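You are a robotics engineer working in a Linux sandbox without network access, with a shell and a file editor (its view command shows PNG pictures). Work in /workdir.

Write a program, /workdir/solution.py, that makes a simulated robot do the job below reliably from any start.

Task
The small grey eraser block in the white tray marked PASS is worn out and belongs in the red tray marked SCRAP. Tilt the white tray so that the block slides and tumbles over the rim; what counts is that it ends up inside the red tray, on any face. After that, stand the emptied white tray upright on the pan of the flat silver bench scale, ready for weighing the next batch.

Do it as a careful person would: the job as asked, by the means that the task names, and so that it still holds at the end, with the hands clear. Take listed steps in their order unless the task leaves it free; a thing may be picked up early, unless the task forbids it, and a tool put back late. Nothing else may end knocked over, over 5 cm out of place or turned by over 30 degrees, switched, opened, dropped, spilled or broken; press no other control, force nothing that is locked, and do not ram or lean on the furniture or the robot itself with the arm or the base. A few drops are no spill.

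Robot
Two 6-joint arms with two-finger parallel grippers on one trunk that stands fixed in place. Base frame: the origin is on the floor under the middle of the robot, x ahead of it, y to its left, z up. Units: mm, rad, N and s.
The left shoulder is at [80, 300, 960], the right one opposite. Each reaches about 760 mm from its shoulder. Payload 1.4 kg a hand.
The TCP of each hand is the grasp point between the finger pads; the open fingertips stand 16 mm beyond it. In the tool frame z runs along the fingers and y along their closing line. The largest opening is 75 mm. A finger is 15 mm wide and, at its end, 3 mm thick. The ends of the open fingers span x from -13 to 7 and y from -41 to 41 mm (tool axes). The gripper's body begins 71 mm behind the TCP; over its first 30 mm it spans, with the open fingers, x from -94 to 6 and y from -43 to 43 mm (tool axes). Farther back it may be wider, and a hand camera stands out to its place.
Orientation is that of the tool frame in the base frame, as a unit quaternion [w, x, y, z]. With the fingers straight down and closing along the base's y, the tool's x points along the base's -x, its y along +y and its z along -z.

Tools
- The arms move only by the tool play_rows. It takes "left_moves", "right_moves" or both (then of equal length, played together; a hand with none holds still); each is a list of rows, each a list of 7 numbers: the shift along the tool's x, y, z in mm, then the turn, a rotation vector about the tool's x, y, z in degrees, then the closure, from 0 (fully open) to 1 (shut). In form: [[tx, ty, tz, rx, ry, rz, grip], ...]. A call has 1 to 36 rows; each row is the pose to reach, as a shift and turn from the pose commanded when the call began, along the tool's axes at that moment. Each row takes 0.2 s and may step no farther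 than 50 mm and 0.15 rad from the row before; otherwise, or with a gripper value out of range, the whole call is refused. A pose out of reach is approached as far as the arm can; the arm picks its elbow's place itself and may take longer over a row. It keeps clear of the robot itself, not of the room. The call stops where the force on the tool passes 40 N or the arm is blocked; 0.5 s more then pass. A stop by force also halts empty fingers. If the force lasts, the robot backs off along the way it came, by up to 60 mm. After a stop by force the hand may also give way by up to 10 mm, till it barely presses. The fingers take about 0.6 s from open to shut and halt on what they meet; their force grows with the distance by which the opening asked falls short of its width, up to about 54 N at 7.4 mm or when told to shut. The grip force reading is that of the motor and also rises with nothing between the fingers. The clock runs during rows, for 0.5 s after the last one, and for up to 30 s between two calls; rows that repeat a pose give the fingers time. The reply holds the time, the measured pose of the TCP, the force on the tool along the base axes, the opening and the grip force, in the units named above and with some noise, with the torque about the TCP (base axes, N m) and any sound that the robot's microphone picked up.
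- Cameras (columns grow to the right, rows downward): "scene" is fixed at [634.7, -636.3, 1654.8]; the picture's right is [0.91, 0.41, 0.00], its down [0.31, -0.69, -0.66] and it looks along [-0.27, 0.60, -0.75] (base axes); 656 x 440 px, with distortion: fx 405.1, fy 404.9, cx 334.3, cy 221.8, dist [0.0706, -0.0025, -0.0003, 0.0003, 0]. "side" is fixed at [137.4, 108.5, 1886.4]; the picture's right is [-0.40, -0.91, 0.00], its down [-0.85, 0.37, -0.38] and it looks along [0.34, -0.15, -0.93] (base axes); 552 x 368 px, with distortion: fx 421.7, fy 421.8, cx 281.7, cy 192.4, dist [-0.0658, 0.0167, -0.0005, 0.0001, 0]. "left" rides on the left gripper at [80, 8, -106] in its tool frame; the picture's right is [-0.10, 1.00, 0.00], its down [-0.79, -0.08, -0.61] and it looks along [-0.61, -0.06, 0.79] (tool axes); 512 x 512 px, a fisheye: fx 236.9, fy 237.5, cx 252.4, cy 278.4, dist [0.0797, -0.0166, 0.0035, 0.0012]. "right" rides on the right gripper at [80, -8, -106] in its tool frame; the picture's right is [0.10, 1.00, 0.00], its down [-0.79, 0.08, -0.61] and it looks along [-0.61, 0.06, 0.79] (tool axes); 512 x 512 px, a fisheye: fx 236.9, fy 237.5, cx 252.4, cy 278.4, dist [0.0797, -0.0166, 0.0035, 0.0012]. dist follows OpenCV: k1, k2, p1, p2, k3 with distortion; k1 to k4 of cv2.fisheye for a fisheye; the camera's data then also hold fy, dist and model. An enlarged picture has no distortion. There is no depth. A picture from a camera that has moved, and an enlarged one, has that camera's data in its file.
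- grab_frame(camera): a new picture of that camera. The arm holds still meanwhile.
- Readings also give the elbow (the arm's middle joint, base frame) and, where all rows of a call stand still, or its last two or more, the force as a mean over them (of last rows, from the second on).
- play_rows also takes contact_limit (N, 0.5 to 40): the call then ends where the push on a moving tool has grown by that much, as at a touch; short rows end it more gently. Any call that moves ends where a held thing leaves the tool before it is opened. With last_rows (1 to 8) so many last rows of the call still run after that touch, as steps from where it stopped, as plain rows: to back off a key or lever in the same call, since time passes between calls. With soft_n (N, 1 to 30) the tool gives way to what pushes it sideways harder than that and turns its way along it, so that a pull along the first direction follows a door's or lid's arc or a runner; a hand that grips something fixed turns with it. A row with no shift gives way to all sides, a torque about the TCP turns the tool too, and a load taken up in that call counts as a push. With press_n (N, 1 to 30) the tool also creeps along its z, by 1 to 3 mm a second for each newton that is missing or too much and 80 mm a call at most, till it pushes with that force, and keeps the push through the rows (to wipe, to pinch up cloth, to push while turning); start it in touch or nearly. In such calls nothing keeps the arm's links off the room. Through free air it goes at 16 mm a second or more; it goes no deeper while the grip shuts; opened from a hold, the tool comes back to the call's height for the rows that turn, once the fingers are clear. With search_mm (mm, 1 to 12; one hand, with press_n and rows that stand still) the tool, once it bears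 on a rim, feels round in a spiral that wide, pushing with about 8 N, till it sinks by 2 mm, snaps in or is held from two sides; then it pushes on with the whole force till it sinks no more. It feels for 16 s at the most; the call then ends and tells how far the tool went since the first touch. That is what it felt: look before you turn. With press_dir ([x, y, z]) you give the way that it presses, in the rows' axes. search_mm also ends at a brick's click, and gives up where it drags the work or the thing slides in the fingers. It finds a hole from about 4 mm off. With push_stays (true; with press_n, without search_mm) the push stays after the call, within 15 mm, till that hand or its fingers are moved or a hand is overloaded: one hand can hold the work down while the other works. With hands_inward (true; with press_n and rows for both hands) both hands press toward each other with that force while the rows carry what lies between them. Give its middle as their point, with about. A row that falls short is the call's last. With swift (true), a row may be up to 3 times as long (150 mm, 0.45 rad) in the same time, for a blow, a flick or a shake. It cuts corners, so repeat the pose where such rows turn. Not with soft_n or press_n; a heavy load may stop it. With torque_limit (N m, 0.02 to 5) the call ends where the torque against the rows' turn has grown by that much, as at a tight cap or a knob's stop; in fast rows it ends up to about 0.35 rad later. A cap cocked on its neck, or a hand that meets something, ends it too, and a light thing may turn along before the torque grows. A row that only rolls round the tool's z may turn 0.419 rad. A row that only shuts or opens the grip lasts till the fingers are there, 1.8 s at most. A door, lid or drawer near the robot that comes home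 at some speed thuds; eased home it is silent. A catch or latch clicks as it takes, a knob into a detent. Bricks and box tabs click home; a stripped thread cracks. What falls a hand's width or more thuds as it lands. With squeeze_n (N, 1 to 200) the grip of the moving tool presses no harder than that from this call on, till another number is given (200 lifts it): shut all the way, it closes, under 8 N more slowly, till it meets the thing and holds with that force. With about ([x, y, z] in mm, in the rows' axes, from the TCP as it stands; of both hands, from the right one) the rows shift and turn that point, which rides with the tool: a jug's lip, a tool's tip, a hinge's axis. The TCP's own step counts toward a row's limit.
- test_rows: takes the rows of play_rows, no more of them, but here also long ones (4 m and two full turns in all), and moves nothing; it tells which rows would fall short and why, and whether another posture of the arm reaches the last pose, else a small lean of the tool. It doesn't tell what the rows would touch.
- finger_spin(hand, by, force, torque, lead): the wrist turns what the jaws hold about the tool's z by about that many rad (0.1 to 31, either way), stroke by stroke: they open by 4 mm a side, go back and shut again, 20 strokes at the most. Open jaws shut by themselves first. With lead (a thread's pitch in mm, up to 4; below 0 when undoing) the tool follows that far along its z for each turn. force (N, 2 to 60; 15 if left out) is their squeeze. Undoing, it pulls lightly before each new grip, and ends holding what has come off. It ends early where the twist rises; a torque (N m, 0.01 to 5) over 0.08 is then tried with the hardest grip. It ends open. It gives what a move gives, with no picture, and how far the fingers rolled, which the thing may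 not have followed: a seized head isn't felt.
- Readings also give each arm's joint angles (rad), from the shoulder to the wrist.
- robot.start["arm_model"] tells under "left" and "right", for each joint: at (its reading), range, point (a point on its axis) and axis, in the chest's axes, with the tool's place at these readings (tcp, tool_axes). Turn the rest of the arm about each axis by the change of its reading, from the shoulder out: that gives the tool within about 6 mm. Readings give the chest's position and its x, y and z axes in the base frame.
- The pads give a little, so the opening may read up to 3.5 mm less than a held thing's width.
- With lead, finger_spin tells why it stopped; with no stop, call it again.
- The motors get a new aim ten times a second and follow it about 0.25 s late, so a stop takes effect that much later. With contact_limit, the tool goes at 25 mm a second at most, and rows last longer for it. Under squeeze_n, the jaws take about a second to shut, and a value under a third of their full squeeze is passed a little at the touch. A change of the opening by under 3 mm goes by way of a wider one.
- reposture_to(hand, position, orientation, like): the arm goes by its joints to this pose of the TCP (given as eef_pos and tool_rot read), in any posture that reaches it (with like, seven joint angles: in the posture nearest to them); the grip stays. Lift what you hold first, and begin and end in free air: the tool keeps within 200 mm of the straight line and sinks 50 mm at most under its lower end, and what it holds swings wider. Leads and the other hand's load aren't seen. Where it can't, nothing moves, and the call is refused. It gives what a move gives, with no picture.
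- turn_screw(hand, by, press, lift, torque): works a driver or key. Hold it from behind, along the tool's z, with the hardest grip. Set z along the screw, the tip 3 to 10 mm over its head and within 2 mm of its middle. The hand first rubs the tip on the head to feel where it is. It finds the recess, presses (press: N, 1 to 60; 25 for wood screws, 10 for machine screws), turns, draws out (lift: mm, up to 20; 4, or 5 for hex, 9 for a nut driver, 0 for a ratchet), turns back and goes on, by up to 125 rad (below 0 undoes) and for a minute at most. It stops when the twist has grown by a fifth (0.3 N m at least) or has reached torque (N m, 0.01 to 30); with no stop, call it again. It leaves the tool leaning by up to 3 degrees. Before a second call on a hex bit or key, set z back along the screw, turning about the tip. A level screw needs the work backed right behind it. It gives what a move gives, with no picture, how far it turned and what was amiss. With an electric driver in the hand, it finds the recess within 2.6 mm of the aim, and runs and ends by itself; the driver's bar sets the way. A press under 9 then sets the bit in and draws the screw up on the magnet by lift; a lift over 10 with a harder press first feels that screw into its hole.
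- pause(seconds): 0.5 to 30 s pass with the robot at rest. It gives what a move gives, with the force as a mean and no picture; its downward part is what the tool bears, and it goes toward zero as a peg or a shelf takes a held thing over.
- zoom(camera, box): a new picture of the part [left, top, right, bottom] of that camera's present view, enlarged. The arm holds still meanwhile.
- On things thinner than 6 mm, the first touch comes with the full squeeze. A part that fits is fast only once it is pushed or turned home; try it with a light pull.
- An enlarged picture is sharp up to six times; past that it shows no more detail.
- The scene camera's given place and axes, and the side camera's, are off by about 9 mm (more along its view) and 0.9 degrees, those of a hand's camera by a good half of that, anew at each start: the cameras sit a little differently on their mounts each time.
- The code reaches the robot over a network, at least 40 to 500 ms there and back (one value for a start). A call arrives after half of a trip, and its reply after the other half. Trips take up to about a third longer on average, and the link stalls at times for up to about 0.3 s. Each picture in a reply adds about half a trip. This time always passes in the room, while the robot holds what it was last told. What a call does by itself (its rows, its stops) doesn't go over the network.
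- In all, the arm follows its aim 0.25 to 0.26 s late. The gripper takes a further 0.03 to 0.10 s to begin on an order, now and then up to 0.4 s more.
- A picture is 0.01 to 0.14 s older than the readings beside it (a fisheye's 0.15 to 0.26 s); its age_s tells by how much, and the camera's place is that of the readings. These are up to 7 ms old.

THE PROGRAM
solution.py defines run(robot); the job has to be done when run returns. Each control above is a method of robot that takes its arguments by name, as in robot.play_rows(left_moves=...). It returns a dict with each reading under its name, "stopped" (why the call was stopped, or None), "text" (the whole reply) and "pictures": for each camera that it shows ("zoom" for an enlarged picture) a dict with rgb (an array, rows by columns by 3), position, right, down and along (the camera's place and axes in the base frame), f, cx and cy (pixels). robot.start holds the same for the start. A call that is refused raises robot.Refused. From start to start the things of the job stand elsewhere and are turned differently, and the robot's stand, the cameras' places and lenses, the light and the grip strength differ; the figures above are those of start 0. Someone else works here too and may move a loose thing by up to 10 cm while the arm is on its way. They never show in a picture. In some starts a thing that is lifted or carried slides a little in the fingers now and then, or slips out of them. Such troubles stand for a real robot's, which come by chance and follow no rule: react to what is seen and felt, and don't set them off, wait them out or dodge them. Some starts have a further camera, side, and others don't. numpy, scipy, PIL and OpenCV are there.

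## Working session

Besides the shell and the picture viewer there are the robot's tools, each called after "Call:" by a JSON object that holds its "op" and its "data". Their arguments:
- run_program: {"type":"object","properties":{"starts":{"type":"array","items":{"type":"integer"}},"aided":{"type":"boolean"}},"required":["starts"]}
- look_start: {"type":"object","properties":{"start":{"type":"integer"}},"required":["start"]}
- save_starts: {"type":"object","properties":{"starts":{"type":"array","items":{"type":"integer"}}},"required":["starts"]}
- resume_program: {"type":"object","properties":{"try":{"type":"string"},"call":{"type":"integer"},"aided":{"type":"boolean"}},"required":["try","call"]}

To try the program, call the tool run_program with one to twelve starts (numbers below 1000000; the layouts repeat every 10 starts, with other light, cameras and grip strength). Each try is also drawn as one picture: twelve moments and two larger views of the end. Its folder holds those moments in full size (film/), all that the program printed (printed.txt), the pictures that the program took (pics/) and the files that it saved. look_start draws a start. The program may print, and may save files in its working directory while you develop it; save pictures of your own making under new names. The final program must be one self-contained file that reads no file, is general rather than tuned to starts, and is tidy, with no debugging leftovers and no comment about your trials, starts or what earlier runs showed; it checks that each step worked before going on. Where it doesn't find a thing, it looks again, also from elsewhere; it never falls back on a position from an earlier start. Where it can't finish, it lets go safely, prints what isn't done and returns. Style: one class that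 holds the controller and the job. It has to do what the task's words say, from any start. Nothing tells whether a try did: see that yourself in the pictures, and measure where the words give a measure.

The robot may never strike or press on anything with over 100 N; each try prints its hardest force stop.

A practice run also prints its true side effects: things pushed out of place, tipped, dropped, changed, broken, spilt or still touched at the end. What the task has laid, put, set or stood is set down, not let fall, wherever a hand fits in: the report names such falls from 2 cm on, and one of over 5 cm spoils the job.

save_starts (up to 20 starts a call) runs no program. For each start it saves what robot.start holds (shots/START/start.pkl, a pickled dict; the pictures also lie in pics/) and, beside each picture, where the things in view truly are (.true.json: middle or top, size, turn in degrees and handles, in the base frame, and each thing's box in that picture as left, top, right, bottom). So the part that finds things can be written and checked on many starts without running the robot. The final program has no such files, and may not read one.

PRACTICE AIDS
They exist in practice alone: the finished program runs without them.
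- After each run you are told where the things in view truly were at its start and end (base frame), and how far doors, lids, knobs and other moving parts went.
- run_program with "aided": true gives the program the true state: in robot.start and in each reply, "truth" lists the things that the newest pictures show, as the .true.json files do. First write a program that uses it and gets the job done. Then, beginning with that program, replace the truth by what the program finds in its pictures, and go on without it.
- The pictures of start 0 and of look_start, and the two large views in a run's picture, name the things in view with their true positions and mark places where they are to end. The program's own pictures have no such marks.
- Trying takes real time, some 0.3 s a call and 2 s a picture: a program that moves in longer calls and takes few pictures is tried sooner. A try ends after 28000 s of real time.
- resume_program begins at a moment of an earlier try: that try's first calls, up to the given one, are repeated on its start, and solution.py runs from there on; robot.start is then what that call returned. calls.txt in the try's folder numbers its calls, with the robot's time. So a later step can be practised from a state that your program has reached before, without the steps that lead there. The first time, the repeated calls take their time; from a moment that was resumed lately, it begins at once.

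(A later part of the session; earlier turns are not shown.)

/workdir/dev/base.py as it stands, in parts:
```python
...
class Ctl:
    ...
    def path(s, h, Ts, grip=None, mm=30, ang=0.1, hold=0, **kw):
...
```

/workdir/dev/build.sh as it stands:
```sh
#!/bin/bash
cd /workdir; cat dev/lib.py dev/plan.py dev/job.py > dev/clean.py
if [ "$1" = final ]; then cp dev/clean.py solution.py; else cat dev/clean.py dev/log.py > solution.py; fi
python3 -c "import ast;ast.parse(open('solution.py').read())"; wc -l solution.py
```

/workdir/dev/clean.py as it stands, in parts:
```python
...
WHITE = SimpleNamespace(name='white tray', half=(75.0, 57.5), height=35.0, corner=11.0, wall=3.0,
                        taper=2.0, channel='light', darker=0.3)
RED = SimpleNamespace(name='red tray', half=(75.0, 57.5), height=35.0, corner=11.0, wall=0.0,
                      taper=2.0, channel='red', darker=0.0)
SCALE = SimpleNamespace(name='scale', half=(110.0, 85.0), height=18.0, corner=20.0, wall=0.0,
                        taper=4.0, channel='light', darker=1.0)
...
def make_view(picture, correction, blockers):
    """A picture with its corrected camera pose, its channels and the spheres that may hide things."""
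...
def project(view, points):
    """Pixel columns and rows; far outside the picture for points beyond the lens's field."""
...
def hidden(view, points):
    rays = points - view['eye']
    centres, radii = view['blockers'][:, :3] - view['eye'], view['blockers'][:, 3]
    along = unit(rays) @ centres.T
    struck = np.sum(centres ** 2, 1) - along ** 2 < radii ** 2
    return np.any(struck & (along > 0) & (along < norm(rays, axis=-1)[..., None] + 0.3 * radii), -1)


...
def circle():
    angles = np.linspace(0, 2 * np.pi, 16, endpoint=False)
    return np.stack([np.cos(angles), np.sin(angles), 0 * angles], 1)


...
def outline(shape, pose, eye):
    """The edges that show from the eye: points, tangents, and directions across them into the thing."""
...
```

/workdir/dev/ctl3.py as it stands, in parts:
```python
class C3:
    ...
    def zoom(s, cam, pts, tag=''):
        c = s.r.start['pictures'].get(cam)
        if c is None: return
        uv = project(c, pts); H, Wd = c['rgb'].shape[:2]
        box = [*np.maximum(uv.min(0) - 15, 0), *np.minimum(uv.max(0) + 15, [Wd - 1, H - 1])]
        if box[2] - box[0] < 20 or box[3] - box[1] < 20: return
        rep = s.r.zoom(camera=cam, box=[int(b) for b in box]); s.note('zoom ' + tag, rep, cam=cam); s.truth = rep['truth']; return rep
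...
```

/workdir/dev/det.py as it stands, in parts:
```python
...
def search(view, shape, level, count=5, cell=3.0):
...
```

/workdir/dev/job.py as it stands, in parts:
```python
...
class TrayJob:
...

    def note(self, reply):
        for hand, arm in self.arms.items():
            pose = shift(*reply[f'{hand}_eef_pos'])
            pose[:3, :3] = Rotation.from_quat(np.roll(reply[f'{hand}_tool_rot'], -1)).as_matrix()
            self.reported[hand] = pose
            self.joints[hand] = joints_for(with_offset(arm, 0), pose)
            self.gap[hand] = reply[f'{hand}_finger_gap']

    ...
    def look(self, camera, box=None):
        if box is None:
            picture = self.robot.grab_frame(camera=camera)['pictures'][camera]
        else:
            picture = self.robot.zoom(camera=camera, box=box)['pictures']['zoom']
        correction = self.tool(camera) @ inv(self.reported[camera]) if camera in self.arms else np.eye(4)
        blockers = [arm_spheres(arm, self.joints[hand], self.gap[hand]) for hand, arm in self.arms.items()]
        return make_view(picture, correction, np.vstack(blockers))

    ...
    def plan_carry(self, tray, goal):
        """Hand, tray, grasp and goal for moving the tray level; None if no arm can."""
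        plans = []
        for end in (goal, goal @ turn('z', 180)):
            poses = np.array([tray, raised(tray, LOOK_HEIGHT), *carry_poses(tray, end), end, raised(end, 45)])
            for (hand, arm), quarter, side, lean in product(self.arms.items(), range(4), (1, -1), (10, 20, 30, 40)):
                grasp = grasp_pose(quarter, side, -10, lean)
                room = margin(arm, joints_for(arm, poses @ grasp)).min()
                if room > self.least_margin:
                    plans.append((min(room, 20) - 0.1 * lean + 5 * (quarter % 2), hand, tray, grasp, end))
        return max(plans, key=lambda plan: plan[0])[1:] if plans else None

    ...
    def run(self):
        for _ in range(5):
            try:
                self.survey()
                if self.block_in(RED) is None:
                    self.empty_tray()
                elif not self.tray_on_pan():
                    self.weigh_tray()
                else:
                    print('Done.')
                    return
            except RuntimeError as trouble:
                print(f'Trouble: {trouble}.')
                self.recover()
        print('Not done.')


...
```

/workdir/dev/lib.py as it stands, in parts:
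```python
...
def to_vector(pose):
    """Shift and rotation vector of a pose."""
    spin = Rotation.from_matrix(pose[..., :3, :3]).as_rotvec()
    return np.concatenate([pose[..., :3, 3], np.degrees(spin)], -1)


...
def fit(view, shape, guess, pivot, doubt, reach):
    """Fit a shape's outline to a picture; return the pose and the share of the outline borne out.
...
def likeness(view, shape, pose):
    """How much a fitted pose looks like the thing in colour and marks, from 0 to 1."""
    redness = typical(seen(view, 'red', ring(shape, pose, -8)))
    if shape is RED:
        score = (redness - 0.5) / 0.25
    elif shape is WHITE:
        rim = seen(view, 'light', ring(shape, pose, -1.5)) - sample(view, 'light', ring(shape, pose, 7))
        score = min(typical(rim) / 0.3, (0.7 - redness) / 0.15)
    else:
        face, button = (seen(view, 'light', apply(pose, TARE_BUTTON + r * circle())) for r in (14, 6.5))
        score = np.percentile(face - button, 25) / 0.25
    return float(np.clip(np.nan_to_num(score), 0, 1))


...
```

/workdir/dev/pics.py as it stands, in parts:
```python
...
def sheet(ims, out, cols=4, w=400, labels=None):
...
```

```bash
cd /workdir && cut -c1-230 runs/009_start0/trace.txt | head -150
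```

```text
1.8 play_rows move<park<survey left n=6 at [305.2, 297.9, 985.7] F [1.1, -0.6, -0.9] gap 75.0 0.0 
4.4 play_rows move<park<survey left n=10 at [269.1, 354.7, 1095.7] F [0.8, -0.8, 2.8] gap 75.0 0.1 
6.2 play_rows move<park<survey right n=6 at [307.7, -300.0, 986.4] F [-0.9, 0.0, -1.6] gap 75.0 0.1 
8.8 play_rows move<park<survey right n=10 at [270.0, -355.1, 1095.1] F [0.7, -0.9, 4.2] gap 75.0 0.0 
   pic scene scene look<survey<<module> [('deck ', [500.0, 50.0, 921.0], -90.0, 0), ('parts', [542.0, -292.0, 917.0], -110.0, 0), ('parts', [500.0, 50.0, 917.0], -90.0, 0), ('bench', [490.0, 280.0, 909.0], -90.0, 0)]
   pic scene zoom look<find<survey [('deck ', [500.0, 50.0, 921.0], -90.0, 0), ('parts', [542.0, -292.0, 917.0], -110.0, 0), ('parts', [500.0, 50.0, 917.0], -90.0, 0), ('bench', [490.0, 280.0, 909.0], -90.0, 0)]
8.8 fit scale find<survey sup 0.74 like 1.00 at [481.2 297.  900.9] moved [ 0.1  5.2 -6.5] [ 0.6 -0.1 -0.3]
   pic scene zoom look<find<survey [('deck ', [500.0, 50.0, 921.0], -90.0, 0), ('parts', [542.0, -292.0, 917.0], -110.0, 0), ('parts', [500.0, 50.0, 917.0], -90.0, 0), ('bench', [490.0, 280.0, 909.0], -90.0, 0)]
8.8 fit red tray find<survey sup 0.78 like 1.00 at [ 539.  -283.9  905.3] moved [ 1.4 -2.8  3. ] [ 0.1  0.2 -0.2]
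   pic scene zoom look<find<survey [('deck ', [500.0, 50.0, 921.0], -90.0, 0), ('parts', [542.0, -292.0, 917.0], -110.0, 0), ('parts', [500.0, 50.0, 917.0], -90.0, 0), ('bench', [490.0, 280.0, 909.0], -90.0, 0)]
8.8 fit white tray find<survey sup 0.78 like 1.00 at [495.5  56.2 909.9] moved [  0.8 -10.2  -3.6] [0.1 1.1 0. ]
16.9 play_rows move<move_tool<pick<pour<empty_tray right n=20 at [438.9, 21.7, 999.5] F [-1.9, -0.7, -1.7] gap 38.0 0.0 
   pic right right look<sight<pick<pour<empty_tray [('deck ', [500.0, 50.0, 921.0], -90.0, 0), ('parts', [542.0, -292.0, 917.0], -110.0, 0), ('parts', [500.0, 50.0, 917.0], -90.0, 0), ('bench', [490.0, 280.0, 909.0], -90.0, 0)]
16.9 fit white tray sight<pick<pour<empty_tray sup 0.71 like 1.00 at [496.5  75.3 920. ] moved [ 3.   9.7 20. ] [ 6.2  0.2 -2.6]
18.2 play_rows move<settle<pick<pour<empty_tray right n=3 at [439.1, 28.4, 971.2] F [7.3, 3.9, 1.1] gap 38.0 0.1 
19.0 play_rows move<settle<pick<pour<empty_tray right n=1 at [437.8, 25.9, 975.9] F [1.0, 1.0, -0.7] gap 38.0 0.1 
19.9 play_rows move<settle<pick<pour<empty_tray right n=1 at [437.6, 25.4, 975.8] F [-4.4, -2.2, -3.4] gap 38.0 0.1 
   pic right right look<sight<pick<pour<empty_tray [('deck ', [500.0, 50.0, 921.0], -90.0, 0), ('parts', [542.0, -292.0, 917.0], -110.0, 0), ('parts', [500.0, 50.0, 917.0], -90.0, 0), ('bench', [490.0, 280.0, 909.0], -90.0, 0)]
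19.9 fit white tray sight<pick<pour<empty_tray sup 0.57 like 1.00 at [501.2  45.3 900.7] moved [ 1.7 -3.7  0.6] [-0.3  0.1 -0.6]
21.5 play_rows move<settle<pick<pour<empty_tray right n=4 at [442.9, 25.3, 953.0] F [2.9, 2.7, 1.0] gap 38.0 0.1 
22.5 play_rows move<settle<pick<pour<empty_tray right n=2 at [441.2, 23.8, 945.4] F [1.8, 0.3, 1.3] gap 38.0 0.1 
23.9 play_rows move<set_fingers<pick<pour<empty_tray right n=3 at [440.9, 24.0, 942.9] F [-0.5, -0.2, -1.3] gap 2.3 53.9 
25.3 play_rows move<settle<pick<pour<empty_tray right n=4 at [435.9, 19.8, 964.7] F [-4.4, -1.6, -3.2] gap 2.3 54.4 
   pic right right look<check_load<pick<pour<empty_tray [('deck ', [497.0, 45.0, 941.0], -90.0, 2), ('parts', [542.0, -292.0, 917.0], -110.0, 0), ('parts', [496.0, 45.0, 937.0], -90.0, 2), ('bench', [490.0, 280.0, 909.0], -90.0, 0
25.3 fit white tray check_load<pick<pour<empty_tray sup 0.61 like 0.50 at [497.   39.5 920.2] moved [ 1.4 -0.8  0.3] [-0.6 -0.2 -0.4]
31.8 play_rows move<follow<pour<empty_tray right n=28 at [479.9, -26.7, 1075.5] F [8.0, 7.3, 4.5] gap 2.3 54.3 
   pic right right look<check_load<pour<empty_tray [('deck ', [491.0, 29.0, 1005.0], -51.0, 68), ('parts', [542.0, -292.0, 917.0], -110.0, 0), ('parts', [511.0, 27.0, 1042.0], -51.0, 68), ('bench', [490.0, 280.0, 909.0], -90.0, 0)
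31.8 fit white tray check_load<pour<empty_tray sup 0.57 like 0.00 at [ 524.4   10.8 1038.1] moved [ 0.8  1.  -0.8] [ 0.  -1.1 -0.3]
   pic right right look<sight<sight_goal<pour<empty_tray [('deck ', [491.0, 29.0, 1005.0], -51.0, 68), ('parts', [542.0, -292.0, 917.0], -110.0, 0), ('parts', [511.0, 27.0, 1042.0], -51.0, 68), ('bench', [490.0, 280.0, 909.0], -90
31.8 fit red tray sight<sight_goal<pour<empty_tray sup 0.61 like 1.00 at [ 519.7 -300.   892.1] moved [-18.7 -18.6  -7.9] [ 1.9 -2.1 -5. ]
36.8 play_rows move<follow<pour<empty_tray right n=20 at [502.3, -358.5, 1090.2] F [-0.3, 1.1, 1.2] gap 2.3 54.2 
   pic right right look<check_load<pour<empty_tray [('deck ', [553.0, -336.0, 1018.0], -117.0, 88), ('parts', [542.0, -292.0, 917.0], -110.0, 0), ('parts', [565.0, -336.0, 1058.0], -117.0, 88), ('bench', [490.0, 280.0, 909.0], -90
36.8 fit white tray check_load<pour<empty_tray sup 0.59 like 0.00 at [ 557.3 -368.8 1052.1] moved [ 0.  -0.2 -0.2] [ 0.1 -0.5 -0.1]
   pic right right look<sight<pour<empty_tray [('deck ', [553.0, -336.0, 1018.0], -117.0, 88), ('parts', [542.0, -292.0, 917.0], -110.0, 0), ('parts', [565.0, -336.0, 1058.0], -117.0, 88), ('bench', [490.0, 280.0, 909.0], -90.0, 0
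36.8 fit red tray sight<pour<empty_tray sup 0.89 like 1.00 at [ 523.7 -313.2  900.4] moved [ 2.6 -7.3  1.5] [-0.8 -0.3 -0.3]
38.3 play_rows move<settle<pour<empty_tray right n=3 at [501.6, -339.8, 1078.9] F [-2.8, -1.5, -2.1] gap 2.3 54.0 
   pic right right look<pour<empty_tray [('deck ', [558.0, -338.0, 1010.0], 107.0, 101), ('parts', [542.0, -292.0, 917.0], -110.0, 0), ('parts', [569.0, -329.0, 1049.0], 107.0, 101), ('bench', [490.0, 280.0, 909.0], -90.0, 0)]
43.6 play_rows move<pour<empty_tray right n=23 at [487.9, -308.6, 1086.3] F [1.5, 1.9, -1.0] gap 2.3 53.6 
   pic right right look<pour<empty_tray [('deck ', [540.0, -290.0, 921.0], 112.0, 180), ('parts', [542.0, -292.0, 917.0], -110.0, 0), ('parts', [566.0, -303.0, 1069.0], 111.0, 129), ('bench', [490.0, 280.0, 909.0], -90.0, 0)]
45.5 play_rows move<move_tool<pour<empty_tray right n=6 at [501.8, -335.9, 1089.1] F [1.3, 1.9, -3.9] gap 2.3 54.1 
53.4 play_rows move<go_back<pour<empty_tray right n=36 at [436.8, -19.8, 1008.2] F [0.5, 0.7, -0.4] gap 2.4 53.9 
55.8 play_rows move<go_back<pour<empty_tray right n=9 at [440.8, 19.5, 963.0] F [5.9, 2.9, 1.1] gap 2.4 54.0 
56.6 play_rows move<move_tool<put<pour<empty_tray right n=1 at [442.8, 20.3, 961.9] F [10.3, 5.2, 1.5] gap 2.4 53.8 
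   pic right right look<check_load<put<pour<empty_tray [('deck ', [540.0, -290.0, 921.0], 112.0, 180), ('parts', [542.0, -292.0, 917.0], -110.0, 0), ('parts', [504.0, 57.0, 931.0], -91.0, 3), ('bench', [490.0, 280.0, 909.0], -90.0
56.6 fit white tray check_load<put<pour<empty_tray sup 0.56 like 1.00 at [497.5  51.8 916. ] moved [-0.7 10.8 -1.8] [ 4.4 -0.   0.8]
57.6 play_rows move<settle<put<pour<empty_tray right n=1 at [445.3, 16.2, 960.3] F [7.2, 2.6, 1.1] gap 2.4 53.8 
58.8 play_rows move<settle<put<pour<empty_tray right n=3 at [446.2, 16.3, 950.4] F [2.0, 0.1, 0.4] gap 2.4 53.7 
59.6 play_rows move<settle<put<pour<empty_tray right n=1 at [445.9, 16.3, 947.4] F [2.4, 0.9, 0.5] gap 2.4 54.5 
61.0 play_rows move<set_fingers<release<put<pour right n=3 at [447.0, 16.7, 947.8] F [1.7, -0.1, -0.2] gap 37.4 0.1 
62.6 play_rows move<settle<release<put<pour right n=5 at [447.9, 17.4, 984.4] F [-1.0, -1.0, -1.2] gap 37.4 0.0 
63.5 play_rows move<park<release<put<pour right n=1 at [448.2, 16.6, 1009.6] F [-0.9, -0.7, -1.1] gap 37.4 0.0 
68.1 play_rows move<park<release<put<pour right n=20 at [271.9, -354.2, 1096.1] F [2.1, 2.8, 4.2] gap 37.4 0.1 
   pic scene scene look<survey<<module> [('deck ', [540.0, -290.0, 921.0], 112.0, 180), ('parts', [542.0, -292.0, 917.0], -110.0, 0), ('parts', [510.0, 48.0, 917.0], -92.0, 0), ('bench', [490.0, 280.0, 909.0], -90.0, 0)]
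   pic scene zoom look<find<survey [('deck ', [540.0, -290.0, 921.0], 112.0, 180), ('parts', [542.0, -292.0, 917.0], -110.0, 0), ('parts', [510.0, 48.0, 917.0], -92.0, 0), ('bench', [490.0, 280.0, 909.0], -90.0, 0)]
68.1 fit scale find<survey sup 0.75 like 1.00 at [481.2 296.7 901.1] moved [ 0.1  5.2 -6.4] [ 0.6 -0.1 -0.2]
   pic scene zoom look<find<survey [('deck ', [540.0, -290.0, 921.0], 112.0, 180), ('parts', [542.0, -292.0, 917.0], -110.0, 0), ('parts', [510.0, 48.0, 917.0], -92.0, 0), ('bench', [490.0, 280.0, 909.0], -90.0, 0)]
68.1 fit red tray find<survey sup 0.79 like 1.00 at [ 539.2 -283.7  905.3] moved [ 1.3 -1.8  1.4] [-0.   0.2 -0.1]
   pic scene zoom look<find<survey [('deck ', [540.0, -290.0, 921.0], 112.0, 180), ('parts', [542.0, -292.0, 917.0], -110.0, 0), ('parts', [510.0, 48.0, 917.0], -92.0, 0), ('bench', [490.0, 280.0, 909.0], -90.0, 0)]
68.1 fit white tray find<survey sup 0.74 like 1.00 at [505.5  54.7 909.4] moved [  1.  -11.9  -0.7] [0.1 0.7 0.3]
74.5 play_rows move<move_tool<pick<carry<weigh_tray left n=15 at [492.6, 139.2, 996.7] F [-6.8, 4.3, -3.3] gap 38.0 0.1 
   pic left left look<sight<pick<carry<weigh_tray [('deck ', [540.0, -290.0, 921.0], 112.0, 180), ('parts', [542.0, -292.0, 917.0], -110.0, 0), ('parts', [510.0, 48.0, 917.0], -92.0, 0), ('bench', [490.0, 280.0, 909.0], -90.0, 0)]
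74.5 fit white tray sight<pick<carry<weigh_tray sup 0.64 like 1.00 at [503.8  40.4 911.8] moved [ -0.1 -23.2  11.8] [-1.7  0.   1. ]
76.1 play_rows move<settle<pick<carry<weigh_tray left n=4 at [499.5, 115.8, 977.3] F [0.4, -0.2, 1.9] gap 38.0 0.0 
76.9 play_rows move<settle<pick<carry<weigh_tray left n=1 at [495.4, 116.6, 967.7] F [4.2, -2.5, 3.4] gap 38.0 0.1 
77.7 play_rows move<settle<pick<carry<weigh_tray left n=1 at [495.4, 116.5, 967.6] F [-2.1, 2.0, -0.9] gap 38.0 0.1 
   pic left left look<sight<pick<carry<weigh_tray [('deck ', [540.0, -290.0, 921.0], 112.0, 180), ('parts', [542.0, -292.0, 917.0], -110.0, 0), ('parts', [510.0, 48.0, 917.0], -92.0, 0), ('bench', [490.0, 280.0, 909.0], -90.0, 0)]
77.7 fit white tray sight<pick<carry<weigh_tray sup 0.58 like 1.00 at [504.3  47.  900.9] moved [-1.6  0.1  0.4] [ 0.   0.1 -0.2]
79.3 play_rows move<settle<pick<carry<weigh_tray left n=4 at [495.0, 116.6, 935.8] F [3.7, -2.2, 1.2] gap 38.0 0.1 
80.7 play_rows move<set_fingers<pick<carry<weigh_tray left n=3 at [495.2, 116.3, 935.0] F [3.2, -1.9, 1.5] gap 2.3 54.1 
82.1 play_rows move<settle<pick<carry<weigh_tray left n=4 at [491.1, 118.3, 954.8] F [-0.5, 1.3, -3.4] gap 2.3 53.6 
   pic left left look<check_load<pick<carry<weigh_tray [('deck ', [540.0, -290.0, 921.0], 112.0, 180), ('parts', [542.0, -292.0, 917.0], -110.0, 0), ('parts', [506.0, 46.0, 935.0], -93.0, 2), ('bench', [490.0, 280.0, 909.0], -90.0
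82.1 fit white tray check_load<pick<carry<weigh_tray sup 0.60 like 1.00 at [500.3  45.7 919.6] moved [-1.3 -3.2  1. ] [ 0.  -0.5  0.3]
86.3 play_rows move<follow<carry<weigh_tray left n=17 at [486.2, 368.7, 977.1] F [-6.7, -1.8, -4.2] gap 2.3 54.4 
   pic left left look<check_load<carry<weigh_tray [('deck ', [540.0, -290.0, 921.0], 112.0, 180), ('parts', [542.0, -292.0, 917.0], -110.0, 0), ('parts', [501.0, 294.0, 957.0], -92.0, 4), ('bench', [490.0, 280.0, 909.0], -90.0, 0)
86.3 fit white tray check_load<carry<weigh_tray sup 0.55 like 1.00 at [493.5 297.7 939.5] moved [-1.1  0.7 -2.9] [0.4 2.5 0.1]
   pic left left look<sight<sight_goal<carry<weigh_tray [('deck ', [540.0, -290.0, 921.0], 112.0, 180), ('parts', [542.0, -292.0, 917.0], -110.0, 0), ('parts', [501.0, 294.0, 957.0], -92.0, 4), ('bench', [490.0, 280.0, 909.0], -90
86.3 fit scale sight<sight_goal<carry<weigh_tray sup 0.91 like 0.00 at [485.7 278.4 896.1] moved [  4.5 -19.   -3.9] [-1.1 -0.2  0.6]
   pic left left look<sight_goal<carry<weigh_tray [('deck ', [540.0, -290.0, 921.0], 112.0, 180), ('parts', [542.0, -292.0, 917.0], -110.0, 0), ('parts', [501.0, 294.0, 957.0], -92.0, 4), ('bench', [490.0, 280.0, 909.0], -90.0, 0)
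86.3 fit scale find<sight_goal<carry sup 0.28 like 0.00 at [689.1 197.  906.8] moved [-0.9 -4.   6.8] [-2.5  0.   0. ]
86.3 fit scale find<sight_goal<carry sup 0.33 like 0.00 at [675.7 527.9 897.3] moved [ 0.7  8.9 -2.7] [-2.4  0.7  1.7]
86.3 fit scale find<sight_goal<carry sup 0.45 like 0.00 at [879.  504.7 904.2] moved [ 0.  -2.3  4.2] [ 0.9  0.1 -9.9]
86.3 fit scale find<sight_goal<carry sup 0.32 like 0.00 at [623.4 527.3 896.7] moved [ 2.4 11.3 -3.3] [-1.9  0.2  1.3]
86.3 fit scale find<sight_goal<carry sup 0.37 like 0.00 at [722.5 676.5 908.1] moved [ 8.5 -7.5  8.1] [2.  5.1 9.6]
86.3 fit scale find<sight_goal<carry sup 0.53 like 0.00 at [867.  455.4 900.9] moved [-3.   5.4  0.9] [-0.3 -0.6 -2.2]
   pic scene scene look<sight_goal<carry<weigh_tray [('deck ', [540.0, -290.0, 921.0], 112.0, 180), ('parts', [542.0, -292.0, 917.0], -110.0, 0), ('parts', [501.0, 294.0, 957.0], -92.0, 4), ('bench', [490.0, 280.0, 909.0], -90.0, 
   pic scene zoom look<find<sight_goal<carry<weigh_tray [('deck ', [540.0, -290.0, 921.0], 112.0, 180), ('parts', [542.0, -292.0, 917.0], -110.0, 0), ('parts', [501.0, 294.0, 957.0], -92.0, 4), ('bench', [490.0, 280.0, 909.0], -90
86.3 fit scale find<sight_goal<carry<weigh_tray sup 0.79 like 1.00 at [481.2 300.4 901.2] moved [ 0.   9.1 -6.1] [-1.5  0.   0.2]
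   pic left left look<sight<sight_goal<carry<weigh_tray [('deck ', [540.0, -290.0, 921.0], 112.0, 180), ('parts', [542.0, -292.0, 917.0], -110.0, 0), ('parts', [501.0, 294.0, 957.0], -92.0, 4), ('bench', [490.0, 280.0, 909.0], -90
86.3 fit scale sight<sight_goal<carry<weigh_tray sup 0.90 like 0.00 at [486.  278.8 895.6] moved [  4.9 -23.3  -4.4] [-1.3 -0.2  0.8]
   pic side side look<sight_goal<carry<weigh_tray [('deck ', [540.0, -290.0, 921.0], 112.0, 180), ('parts', [542.0, -292.0, 917.0], -110.0, 0), ('parts', [501.0, 294.0, 957.0], -92.0, 4), ('bench', [490.0, 280.0, 909.0], -90.0, 0)
   pic side zoom look<find<sight_goal<carry<weigh_tray [('deck ', [540.0, -290.0, 921.0], 112.0, 180), ('parts', [542.0, -292.0, 917.0], -110.0, 0), ('parts', [501.0, 294.0, 957.0], -92.0, 4), ('bench', [490.0, 280.0, 909.0], -90.
86.3 fit scale find<sight_goal<carry<weigh_tray sup 0.80 like 1.00 at [490.2 286.4 893.4] moved [  3.2   2.1 -12.5] [ 0.  -0.5 -0.2]
   pic left left look<sight<sight_goal<carry<weigh_tray [('deck ', [540.0, -290.0, 921.0], 112.0, 180), ('parts', [542.0, -292.0, 917.0], -110.0, 0), ('parts', [501.0, 294.0, 957.0], -92.0, 4), ('bench', [490.0, 280.0, 909.0], -90
86.3 fit scale sight<sight_goal<carry<weigh_tray sup 0.89 like 0.00 at [484.8 278.7 896.9] moved [-3.3 -6.6 -3.1] [-0.3  0.4  0.4]
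PRINT Trouble: the scale is not in view.
93.7 play_rows move<go_back<recover left n=13 at [491.9, 118.2, 961.2] F [6.1, -2.5, 1.5] gap 2.3 54.1 
94.5 play_rows move<move_tool<put<recover left n=1 at [492.9, 120.4, 955.6] F [7.6, -3.0, 1.9] gap 2.3 54.1 
   pic left left look<check_load<put<recover [('deck ', [540.0, -290.0, 921.0], 112.0, 180), ('parts', [542.0, -292.0, 917.0], -110.0, 0), ('parts', [505.0, 47.0, 931.0], -93.0, 5), ('bench', [490.0, 280.0, 909.0], -90.0, 0)]
94.5 fit white tray check_load<put<recover sup 0.62 like 1.00 at [499.6  47.5 915.2] moved [-1.5 -0.8 -3.1] [-0.1  2.5 -0.2]
95.4 play_rows move<settle<put<recover left n=1 at [497.3, 121.1, 955.5] F [5.6, -1.8, 0.2] gap 2.3 54.6 
96.2 play_rows move<settle<put<recover left n=1 at [495.9, 120.6, 953.2] F [4.5, -2.0, 0.2] gap 2.3 53.7 
97.4 play_rows move<settle<put<recover left n=3 at [497.4, 119.4, 943.9] F [1.8, -0.6, 1.2] gap 2.3 54.3 
98.5 play_rows move<settle<put<recover left n=2 at [497.7, 119.8, 939.5] F [-5.5, 2.5, -1.5] gap 2.3 54.4 
99.9 play_rows move<set_fingers<release<put<recover left n=3 at [497.4, 119.2, 939.5] F [-1.8, 1.5, 0.5] gap 37.3 0.0 
101.5 play_rows move<settle<release<put<recover left n=5 at [498.1, 118.8, 971.5] F [-3.7, 2.1, -3.6] gap 37.3 0.1 
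102.2 play_rows move<park<release<put<recover left n=1 at [498.4, 119.1, 997.6] F [-3.4, 1.7, -2.2] gap 37.3 0.1 
106.0 play_rows move<park<release<put<recover left n=16 at [271.9, 355.8, 1098.0] F [1.3, -2.5, 1.1] gap 37.3 0.0 
   pic scene scene look<survey<<module> [('deck ', [540.0, -290.0, 921.0], 112.0, 180), ('parts', [542.0, -292.0, 917.0], -110.0, 0), ('parts', [512.0, 47.0, 917.0], -93.0, 0), ('bench', [490.0, 280.0, 909.0], -90.0, 0)]
   pic scene zoom look<find<survey [('deck ', [540.0, -290.0, 921.0], 112.0, 180), ('parts', [542.0, -292.0, 917.0], -110.0, 0), ('parts', [512.0, 47.0, 917.0], -93.0, 0), ('bench', [490.0, 280.0, 909.0], -90.0, 0)]
106.0 fit scale find<survey sup 0.75 like 1.00 at [481.3 296.5 901.3] moved [ 0.1  5.2 -6.4] [ 0.6 -0.1 -0.2]
   pic scene zoom look<find<survey [('deck ', [540.0, -290.0, 921.0], 112.0, 180), ('parts', [542.0, -292.0, 917.0], -110.0, 0), ('parts', [512.0, 47.0, 917.0], -93.0, 0), ('bench', [490.0, 280.0, 909.0], -90.0, 0)]
106.0 fit red tray find<survey sup 0.79 like 1.00 at [ 539.2 -283.7  905.3] moved [ 1.4 -2.1  1.8] [ 0.   0.2 -0.1]
   pic scene zoom look<find<survey [('deck ', [540.0, -290.0, 921.0], 112.0, 180), ('parts', [542.0, -292.0, 917.0], -110.0, 0), ('parts', [512.0, 47.0, 917.0], -93.0, 0), ('bench', [490.0, 280.0, 909.0], -90.0, 0)]
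106.0 fit white tray find<survey sup 0.74 like 1.00 at [507.5  53.9 909.1] moved [  1.1 -12.4  -0.4] [ 0.1  0.6 -0.1]
113.0 play_rows move<move_tool<pick<carry<weigh_tray left n=15 at [494.5, 133.4, 1006.5] F [-8.5, 4.3, -4.6] gap 37.3 0.0 
   pic left left look<sight<pick<carry<weigh_tray [('deck ', [540.0, -290.0, 921.0], 112.0, 180), ('parts', [542.0, -292.0, 917.0], -110.0, 0), ('parts', [512.0, 47.0, 917.0], -93.0, 0), ('bench', [490.0, 280.0, 909.0], -90.0, 0)]
113.0 fit white tray sight<pick<carry<weigh_tray sup 0.65 like 1.00 at [510.7  45.1 901.7] moved [  4.7 -17.4   1.7] [-0.2  0.1  1.5]
114.6 play_rows move<settle<pick<carry<weigh_tray left n=4 at [501.2, 116.6, 977.6] F [-1.5, 0.7, 0.5] gap 37.3 0.0 
115.3 play_rows move<settle<pick<carry<weigh_tray left n=1 at [500.6, 115.0, 971.2] F [-1.6, 1.1, -0.3] gap 37.3 0.1 
   pic left left look<sight<pick<carry<weigh_tray [('deck ', [540.0, -290.0, 921.0], 112.0, 180), ('parts', [542.0, -292.0, 917.0], -110.0, 0), ('parts', [512.0, 47.0, 917.0], -93.0, 0), ('bench', [490.0, 280.0, 909.0], -90.0, 0)]
115.3 fit white tray sight<pick<carry<weigh_tray sup 0.60 like 1.00 at [507.3  45.8 899.7] moved [-3.7  0.3 -1.5] [ 0.2  0.2 -0.3]
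116.9 play_rows move<settle<pick<carry<weigh_tray left n=4 at [497.0, 114.8, 932.5] F [2.5, -0.1, 1.4] gap 37.3 0.1 
117.7 play_rows move<settle<pick<carry<weigh_tray left n=1 at [497.9, 115.0, 932.1] F [1.7, -0.6, -0.8] gap 37.3 0.0 
118.5 play_rows move<settle<pick<carry<weigh_tray left n=1 at [498.2, 114.8, 932.0] F [4.9, -2.4, 1.0] gap 37.3 0.0 
119.9 play_rows move<set_fingers<pick<carry<weigh_tray left n=3 at [498.3, 115.1, 931.9] F [3.5, -0.9, 1.2] gap 2.3 54.0 
121.3 play_rows move<settle<pick<carry<weigh_tray left n=4 at [492.3, 117.6, 956.0] F [-2.9, 2.0, -4.3] gap 2.3 54.0 
   pic left left look<check_load<pick<carry<weigh_tray [('deck ', [540.0, -290.0, 921.0], 112.0, 180), ('parts', [542.0, -292.0, 917.0], -110.0, 0), ('parts', [506.0, 45.0, 940.0], -93.0, 1), ('bench', [490.0, 280.0, 909.0], -90.0
121.3 fit white tray check_load<pick<carry<weigh_tray sup 0.62 like 1.00 at [501.5  45.2 924.1] moved [-0.7 -3.   4.7] [-0.1 -0.7  0.3]
123.5 play_rows move<follow<carry<weigh_tray left n=17 at [494.7, 196.6, 976.2] F [-0.7, 0.0, -0.9] gap 0.0 38.3 ['stopped in row 8 (left hand): the held thing left the tool; the commanded pose is now the measured one']
PRINT Trouble: the left arm stopped: stopped in row 8 (left hand): the held thing left the tool; the commanded pose is now the measured one.
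125.1 play_rows move<set_fingers<release<recover left n=3 at [495.1, 195.8, 976.5] F [-2.9, 1.2, -2.6] gap 38.0 0.1 
126.7 play_rows move<settle<release<recover left n=5 at [494.3, 196.2, 1016.9] F [-8.0, 2.1, -4.6] gap 38.0 0.0 
129.9 play_rows move<park<release<recover left n=13 at [269.9, 354.3, 1095.6] F [0.5, -1.6, 2.5] gap 38.0 0.1 
   pic scene scene look<survey<<module> [('deck ', [540.0, -290.0, 921.0], 112.0, 180), ('parts', [542.0, -292.0, 917.0], -110.0, 0), ('parts', [511.0, 74.0, 917.0], -93.0, 0), ('bench', [490.0, 280.0, 909.0], -90.0, 0)]
   pic scene zoom look<find<survey [('deck ', [540.0, -290.0, 921.0], 112.0, 180), ('parts', [542.0, -292.0, 917.0], -110.0, 0), ('parts', [511.0, 74.0, 917.0], -93.0, 0), ('bench', [490.0, 280.0, 909.0], -90.0, 0)]
129.9 fit scale find<survey sup 0.75 like 1.00 at [481.3 296.4 901.3] moved [ 0.1  4.7 -6.2] [ 0.6 -0.1 -0.2]
   pic scene zoom look<find<survey [('deck ', [540.0, -290.0, 921.0], 112.0, 180), ('parts', [542.0, -292.0, 917.0], -110.0, 0), ('parts', [511.0, 74.0, 917.0], -93.0, 0), ('bench', [490.0, 280.0, 909.0], -90.0, 0)]
129.9 fit red tray find<survey sup 0.79 like 1.00 at [ 539.2 -283.8  905.4] moved [ 1.3 -2.   1.7] [-0.   0.2 -0.1]
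   pic scene zoom look<find<survey [('deck ', [540.0, -290.0, 921.0], 112.0, 180), ('parts', [542.0, -292.0, 917.0], -110.0, 0), ('parts', [511.0, 74.0, 917.0], -93.0, 0), ('bench', [490.0, 280.0, 909.0], -90.0, 0)]
129.9 fit white tray find<survey sup 0.76 like 1.00 at [505.8  79.1 910.4] moved [ 1.3 -3.6  0.3] [ 0.6  0.4 -0.5]
136.4 play_rows move<move_tool<pick<carry<weigh_tray left n=14 at [492.6, 159.3, 1007.3] F [-7.4, 3.9, -3.5] gap 38.0 0.0 
   pic left left look<sight<pick<carry<weigh_tray [('deck ', [540.0, -290.0, 921.0], 112.0, 180), ('parts', [542.0, -292.0, 917.0], -110.0, 0), ('parts', [511.0, 74.0, 917.0], -93.0, 0), ('bench', [490.0, 280.0, 909.0], -90.0, 0)]
136.4 fit white tray sight<pick<carry<weigh_tray sup 0.66 like 1.00 at [508.9  72.3 900.9] moved [  4.9 -17.2   0.9] [ 0.  -0.   1.4]
138.0 play_rows move<settle<pick<carry<weigh_tray left n=4 at [500.2, 141.5, 977.1] F [1.2, 0.8, 1.1] gap 38.0 0.2 
138.8 play_rows move<settle<pick<carry<weigh_tray left n=1 at [496.4, 141.7, 967.3] F [4.6, -1.1, 1.9] gap 38.0 0.0 
139.6 play_rows move<settle<pick<carry<weigh_tray left n=1 at [496.5, 141.9, 969.5] F [1.9, 0.0, 0.8] gap 38.0 0.1 
   pic left left look<sight<pick<carry<weigh_tray [('deck ', [540.0, -290.0, 921.0], 112.0, 180), ('parts', [542.0, -292.0, 917.0], -110.0, 0), ('parts', [511.0, 74.0, 917.0], -93.0, 0), ('bench', [490.0, 280.0, 909.0], -90.0, 0)]
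139.6 fit white tray sight<pick<carry<weigh_tray sup 0.58 like 1.00 at [506.4  72.9 900. ] moved [-2.6  0.5 -0.8] [ 0.1  0.1 -0.3]
141.1 play_rows move<settle<pick<carry<weigh_tray left n=4 at [497.8, 141.5, 939.4] F [1.8, 0.2, 2.1] gap 38.0 0.1 
141.9 play_rows move<settle<pick<carry<weigh_tray left n=1 at [497.1, 141.7, 938.2] F [2.1, -0.2, 1.8] gap 38.0 0.0 
```

```bash
cd /workdir && cat > dev/view.py <<'EOF'
import sys,pickle,glob
exec(open('/workdir/dev/clean.py').read())
sys.path.insert(0,'/workdir/dev'); from pics import sheet
np.set_printoptions(precision=1,suppress=True,linewidth=170)
SH={s.name:s for s in (WHITE,RED,SCALE)}
def load(run):
    return pickle.load(open(glob.glob(f'/workdir/runs/*{run}*/log.pkl')[-1],'rb'))
def full(v):
    return make_view(v,v['camera']@inv(make_view(v,np.eye(4),None)['camera']),v['blockers'])
def dots(im,v,P,col,k=1):
    for (u,w) in project(v,P.reshape(-1,3)):
        if abs(u)<4000: cv2.circle(im,(int(round((u+.5)*k-.5)),int(round((w+.5)*k-.5))),1,col,-1)
def drawfit(e,k=1,pose=None):
    v=e['view']; im=cv2.resize(v['rgb'],None,fx=k,fy=k); sh=SH[e['shape']]
    P=outline(sh,e['pose'] if pose is None else pose,v['eye'])[0]; h=hidden(v,P)
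    dots(im,v,P[~h],(0,255,255),k) if (~h).any() else 0; dots(im,v,P[h],(0,0,255),k) if h.any() else 0
    return im
if __name__=='__main__':
    L=load(sys.argv[1])['log']; pat=sys.argv[2]; lo,hi=(float(x) for x in sys.argv[3:5]) if len(sys.argv)>4 else (0,1e9)
    import re
    E=[e for e in L if e['kind']=='fit' and re.search(pat,e['shape']+' '+e['where']) and lo<=(e['t'] or 0)<=hi][:20]
    sheet([drawfit(e) for e in E],'/tmp/a.png',cols=min(4,len(E)) if len(E)<13 else 5,w=480 if len(E)<13 else 390,labels=[f"{e['t']} {e['where'][:28]} {e['support']:.2f} {e['like']:.2f}" for e in E])
EOF
python3 dev/view.py 009_start0 'sight<|check' 15 86.4
```

```text
(no output)
```

View /tmp/a.png

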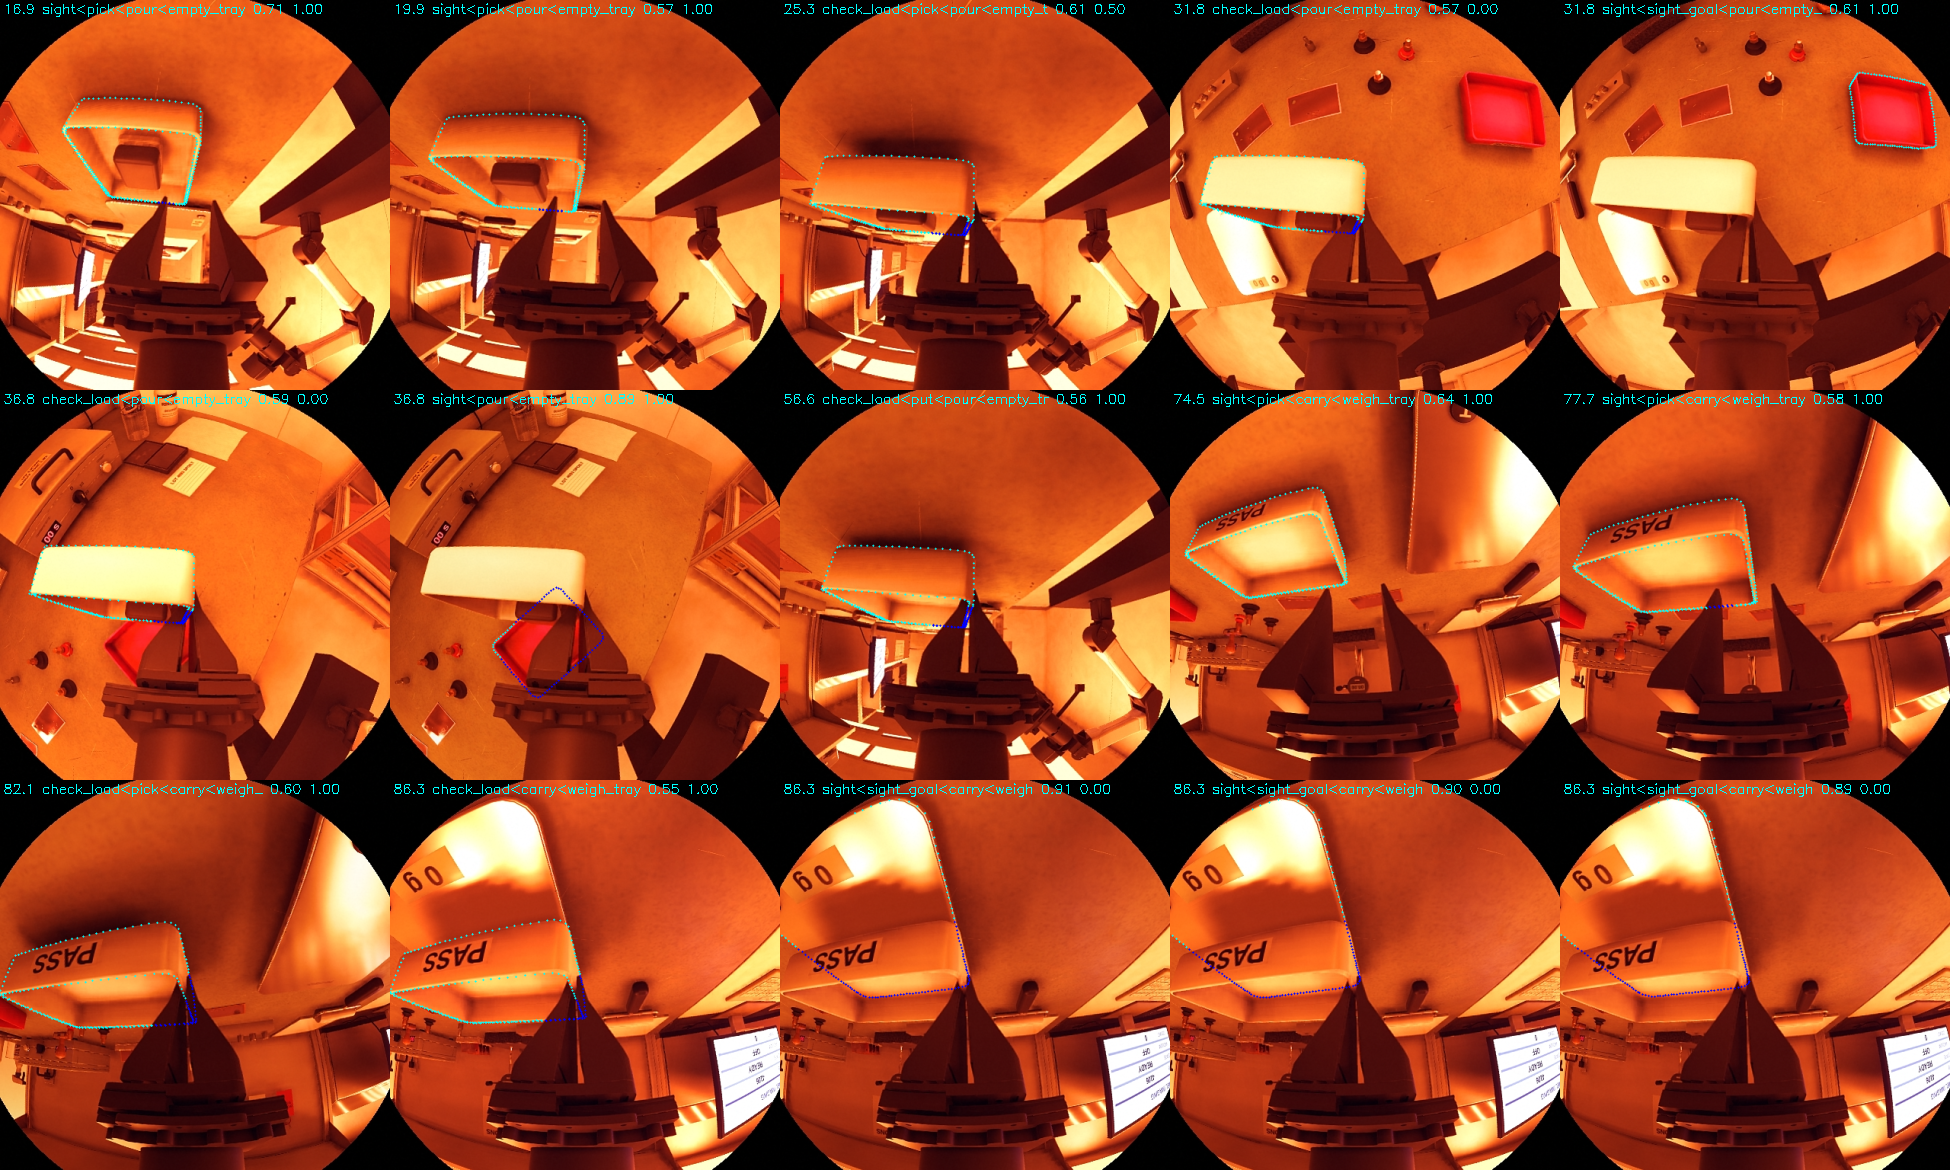

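```bash
cd /workdir && cat > /tmp/t9.py <<'EOF'
exec(open('/workdir/dev/view.py').read().split("if __name__")[0])
L=load('009_start0')['log']
e=[e for e in L if e['kind']=='fit' and e['shape']=='red tray' and 'sight_goal' in e['where']][0]
v=full(e['view']); ims=[]
def crop(im,k=3): return im[60*k:220*k,360*k:512*k]
ims.append(crop(drawfit(e,3)))
p,s=fit(v,RED,e['pose'],e['pivot'],e['doubt'],20); print(s,p[:3,3],to_vector(p@inv(e['guess']))[3:]); ims.append(crop(drawfit(e,3,p)))
p,s=fit(v,RED,p,e['pivot'],e['doubt'],20); print(s,p[:3,3],to_vector(p@inv(e['guess']))[3:]); ims.append(crop(drawfit(e,3,p)))
ims.append(crop(drawfit(e,3,e['guess'])))
r=cv2.resize(np.clip(v['red']*200,0,255).astype(np.uint8),None,fx=3,fy=3); ims.append(crop(r))
sheet(ims,'/tmp/a.png',cols=5,w=400)
EOF
python3 /tmp/t9.py
```

```text
0.6061549127424203 [ 519.7 -299.8  892.3] [ 2.1 -2.5 -5. ]
0.6102387061251189 [ 519.7 -299.8  892.3] [ 2.1 -2.5 -5. ]
```

View /tmp/a.png

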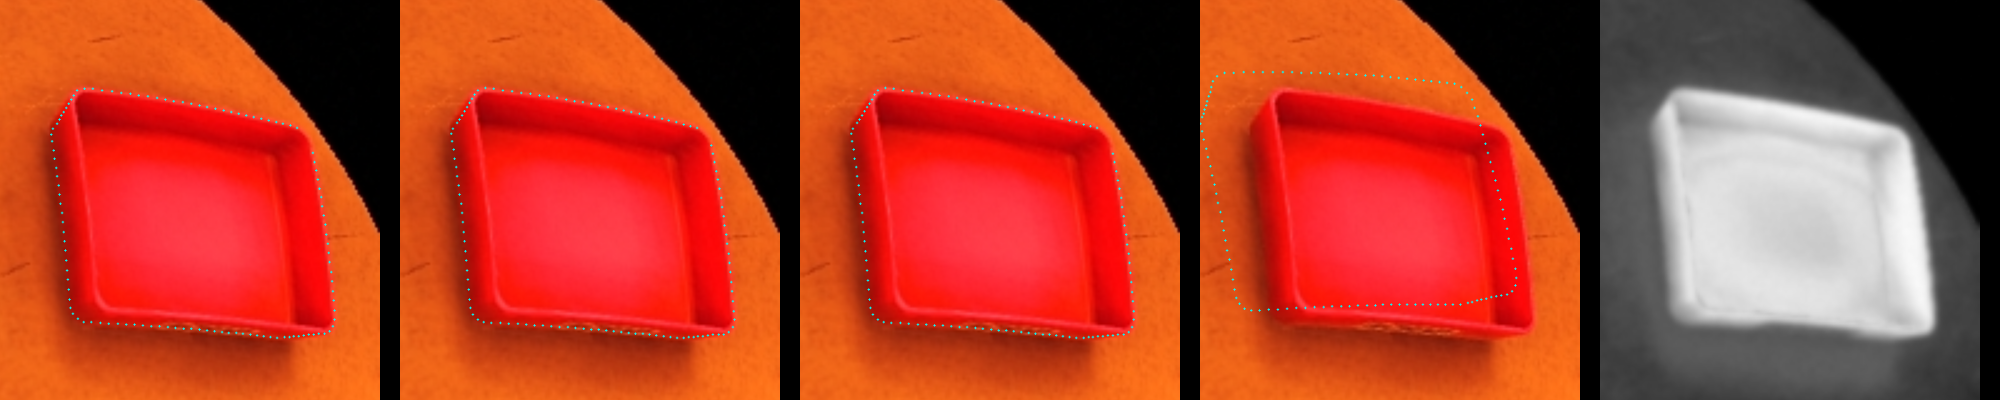

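```bash
cd /workdir && python3 - <<'EOF'
import re
def sub(f,a,b):
    s=open(f).read(); assert s.count(a)==1,(f,a,s.count(a)); open(f,'w').write(s.replace(a,b))
J='/workdir/dev/job.py'; L='/workdir/dev/lib.py'
sub(J,"min(room, 20) - 0.1 * lean + 5 * (quarter % 2)","min(room, 12) - 0.3 * lean + 5 * (quarter % 2)")
sub(J,"""        if box is None:
            picture = self.robot.grab_frame(camera=camera)['pictures'][camera]
        else:
            picture = self.robot.zoom(camera=camera, box=box)['pictures']['zoom']
""","""        if box is not None:
            picture = self.robot.zoom(camera=camera, box=box)['pictures']['zoom']
        else:
            if camera not in self.pictures:
                self.pictures[camera] = self.robot.grab_frame(camera=camera)['pictures'][camera]
            picture = self.pictures[camera]
""")
sub(J,"""    def note(self, reply):
""","""    def note(self, reply):
        self.pictures = {}
""")
sub(L,"    return float(np.clip(np.nan_to_num(score), 0, 1))","    return float(np.clip(np.nan_to_num(score, nan=0.45), 0, 1))")
sub(J,"for _ in range(5):","for _ in range(7):")
EOF
cat > dev/sum.py <<'EOF'
import sys,glob,re
for run in sys.argv[1:]:
  for d in sorted(glob.glob(f'/workdir/runs/*{run}*')):
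    print('==',d.split('/')[-1]); out=[]; last=None
    try: lines=open(d+'/trace.txt').read().split('\n')
    except OSError: continue
    for l in lines:
        m=re.match(r'(\S+) fit (\w+)( tray)? (\S+) sup (\S+) like (\S+) at (\[.*?\]) moved (\[.*?\]) (\[.*?\])',l)
        if m:
            import numpy as np
            mv=np.linalg.norm(np.array(m[8][1:-1].split(),float)); ro=np.linalg.norm(np.array(m[9][1:-1].split(),float))
            w=m[4].split('<'); k={'find':'F','sight':'S','check_load':'C'}.get(w[0],w[0])
            if k=='F' and w[1]=='survey' and m[2]=='scale' and last!=m[1]: print(' '.join(out)); out=[f'[{m[1]}]']; last=m[1]
            out.append(f'{k}{m[2][0]}:{m[5][1:]}'+('' if k=='C' or m[6]=='1.00' else f'*{m[6][1:]}')+('' if k=='F' else f'({mv:.0f},{ro:.0f})'))
        elif l.startswith('PRINT'): out.append('<<'+l[6:90]+'>>')
    print(' '.join(out))
EOF
dev/build.sh
```

```text
895 solution.py
```

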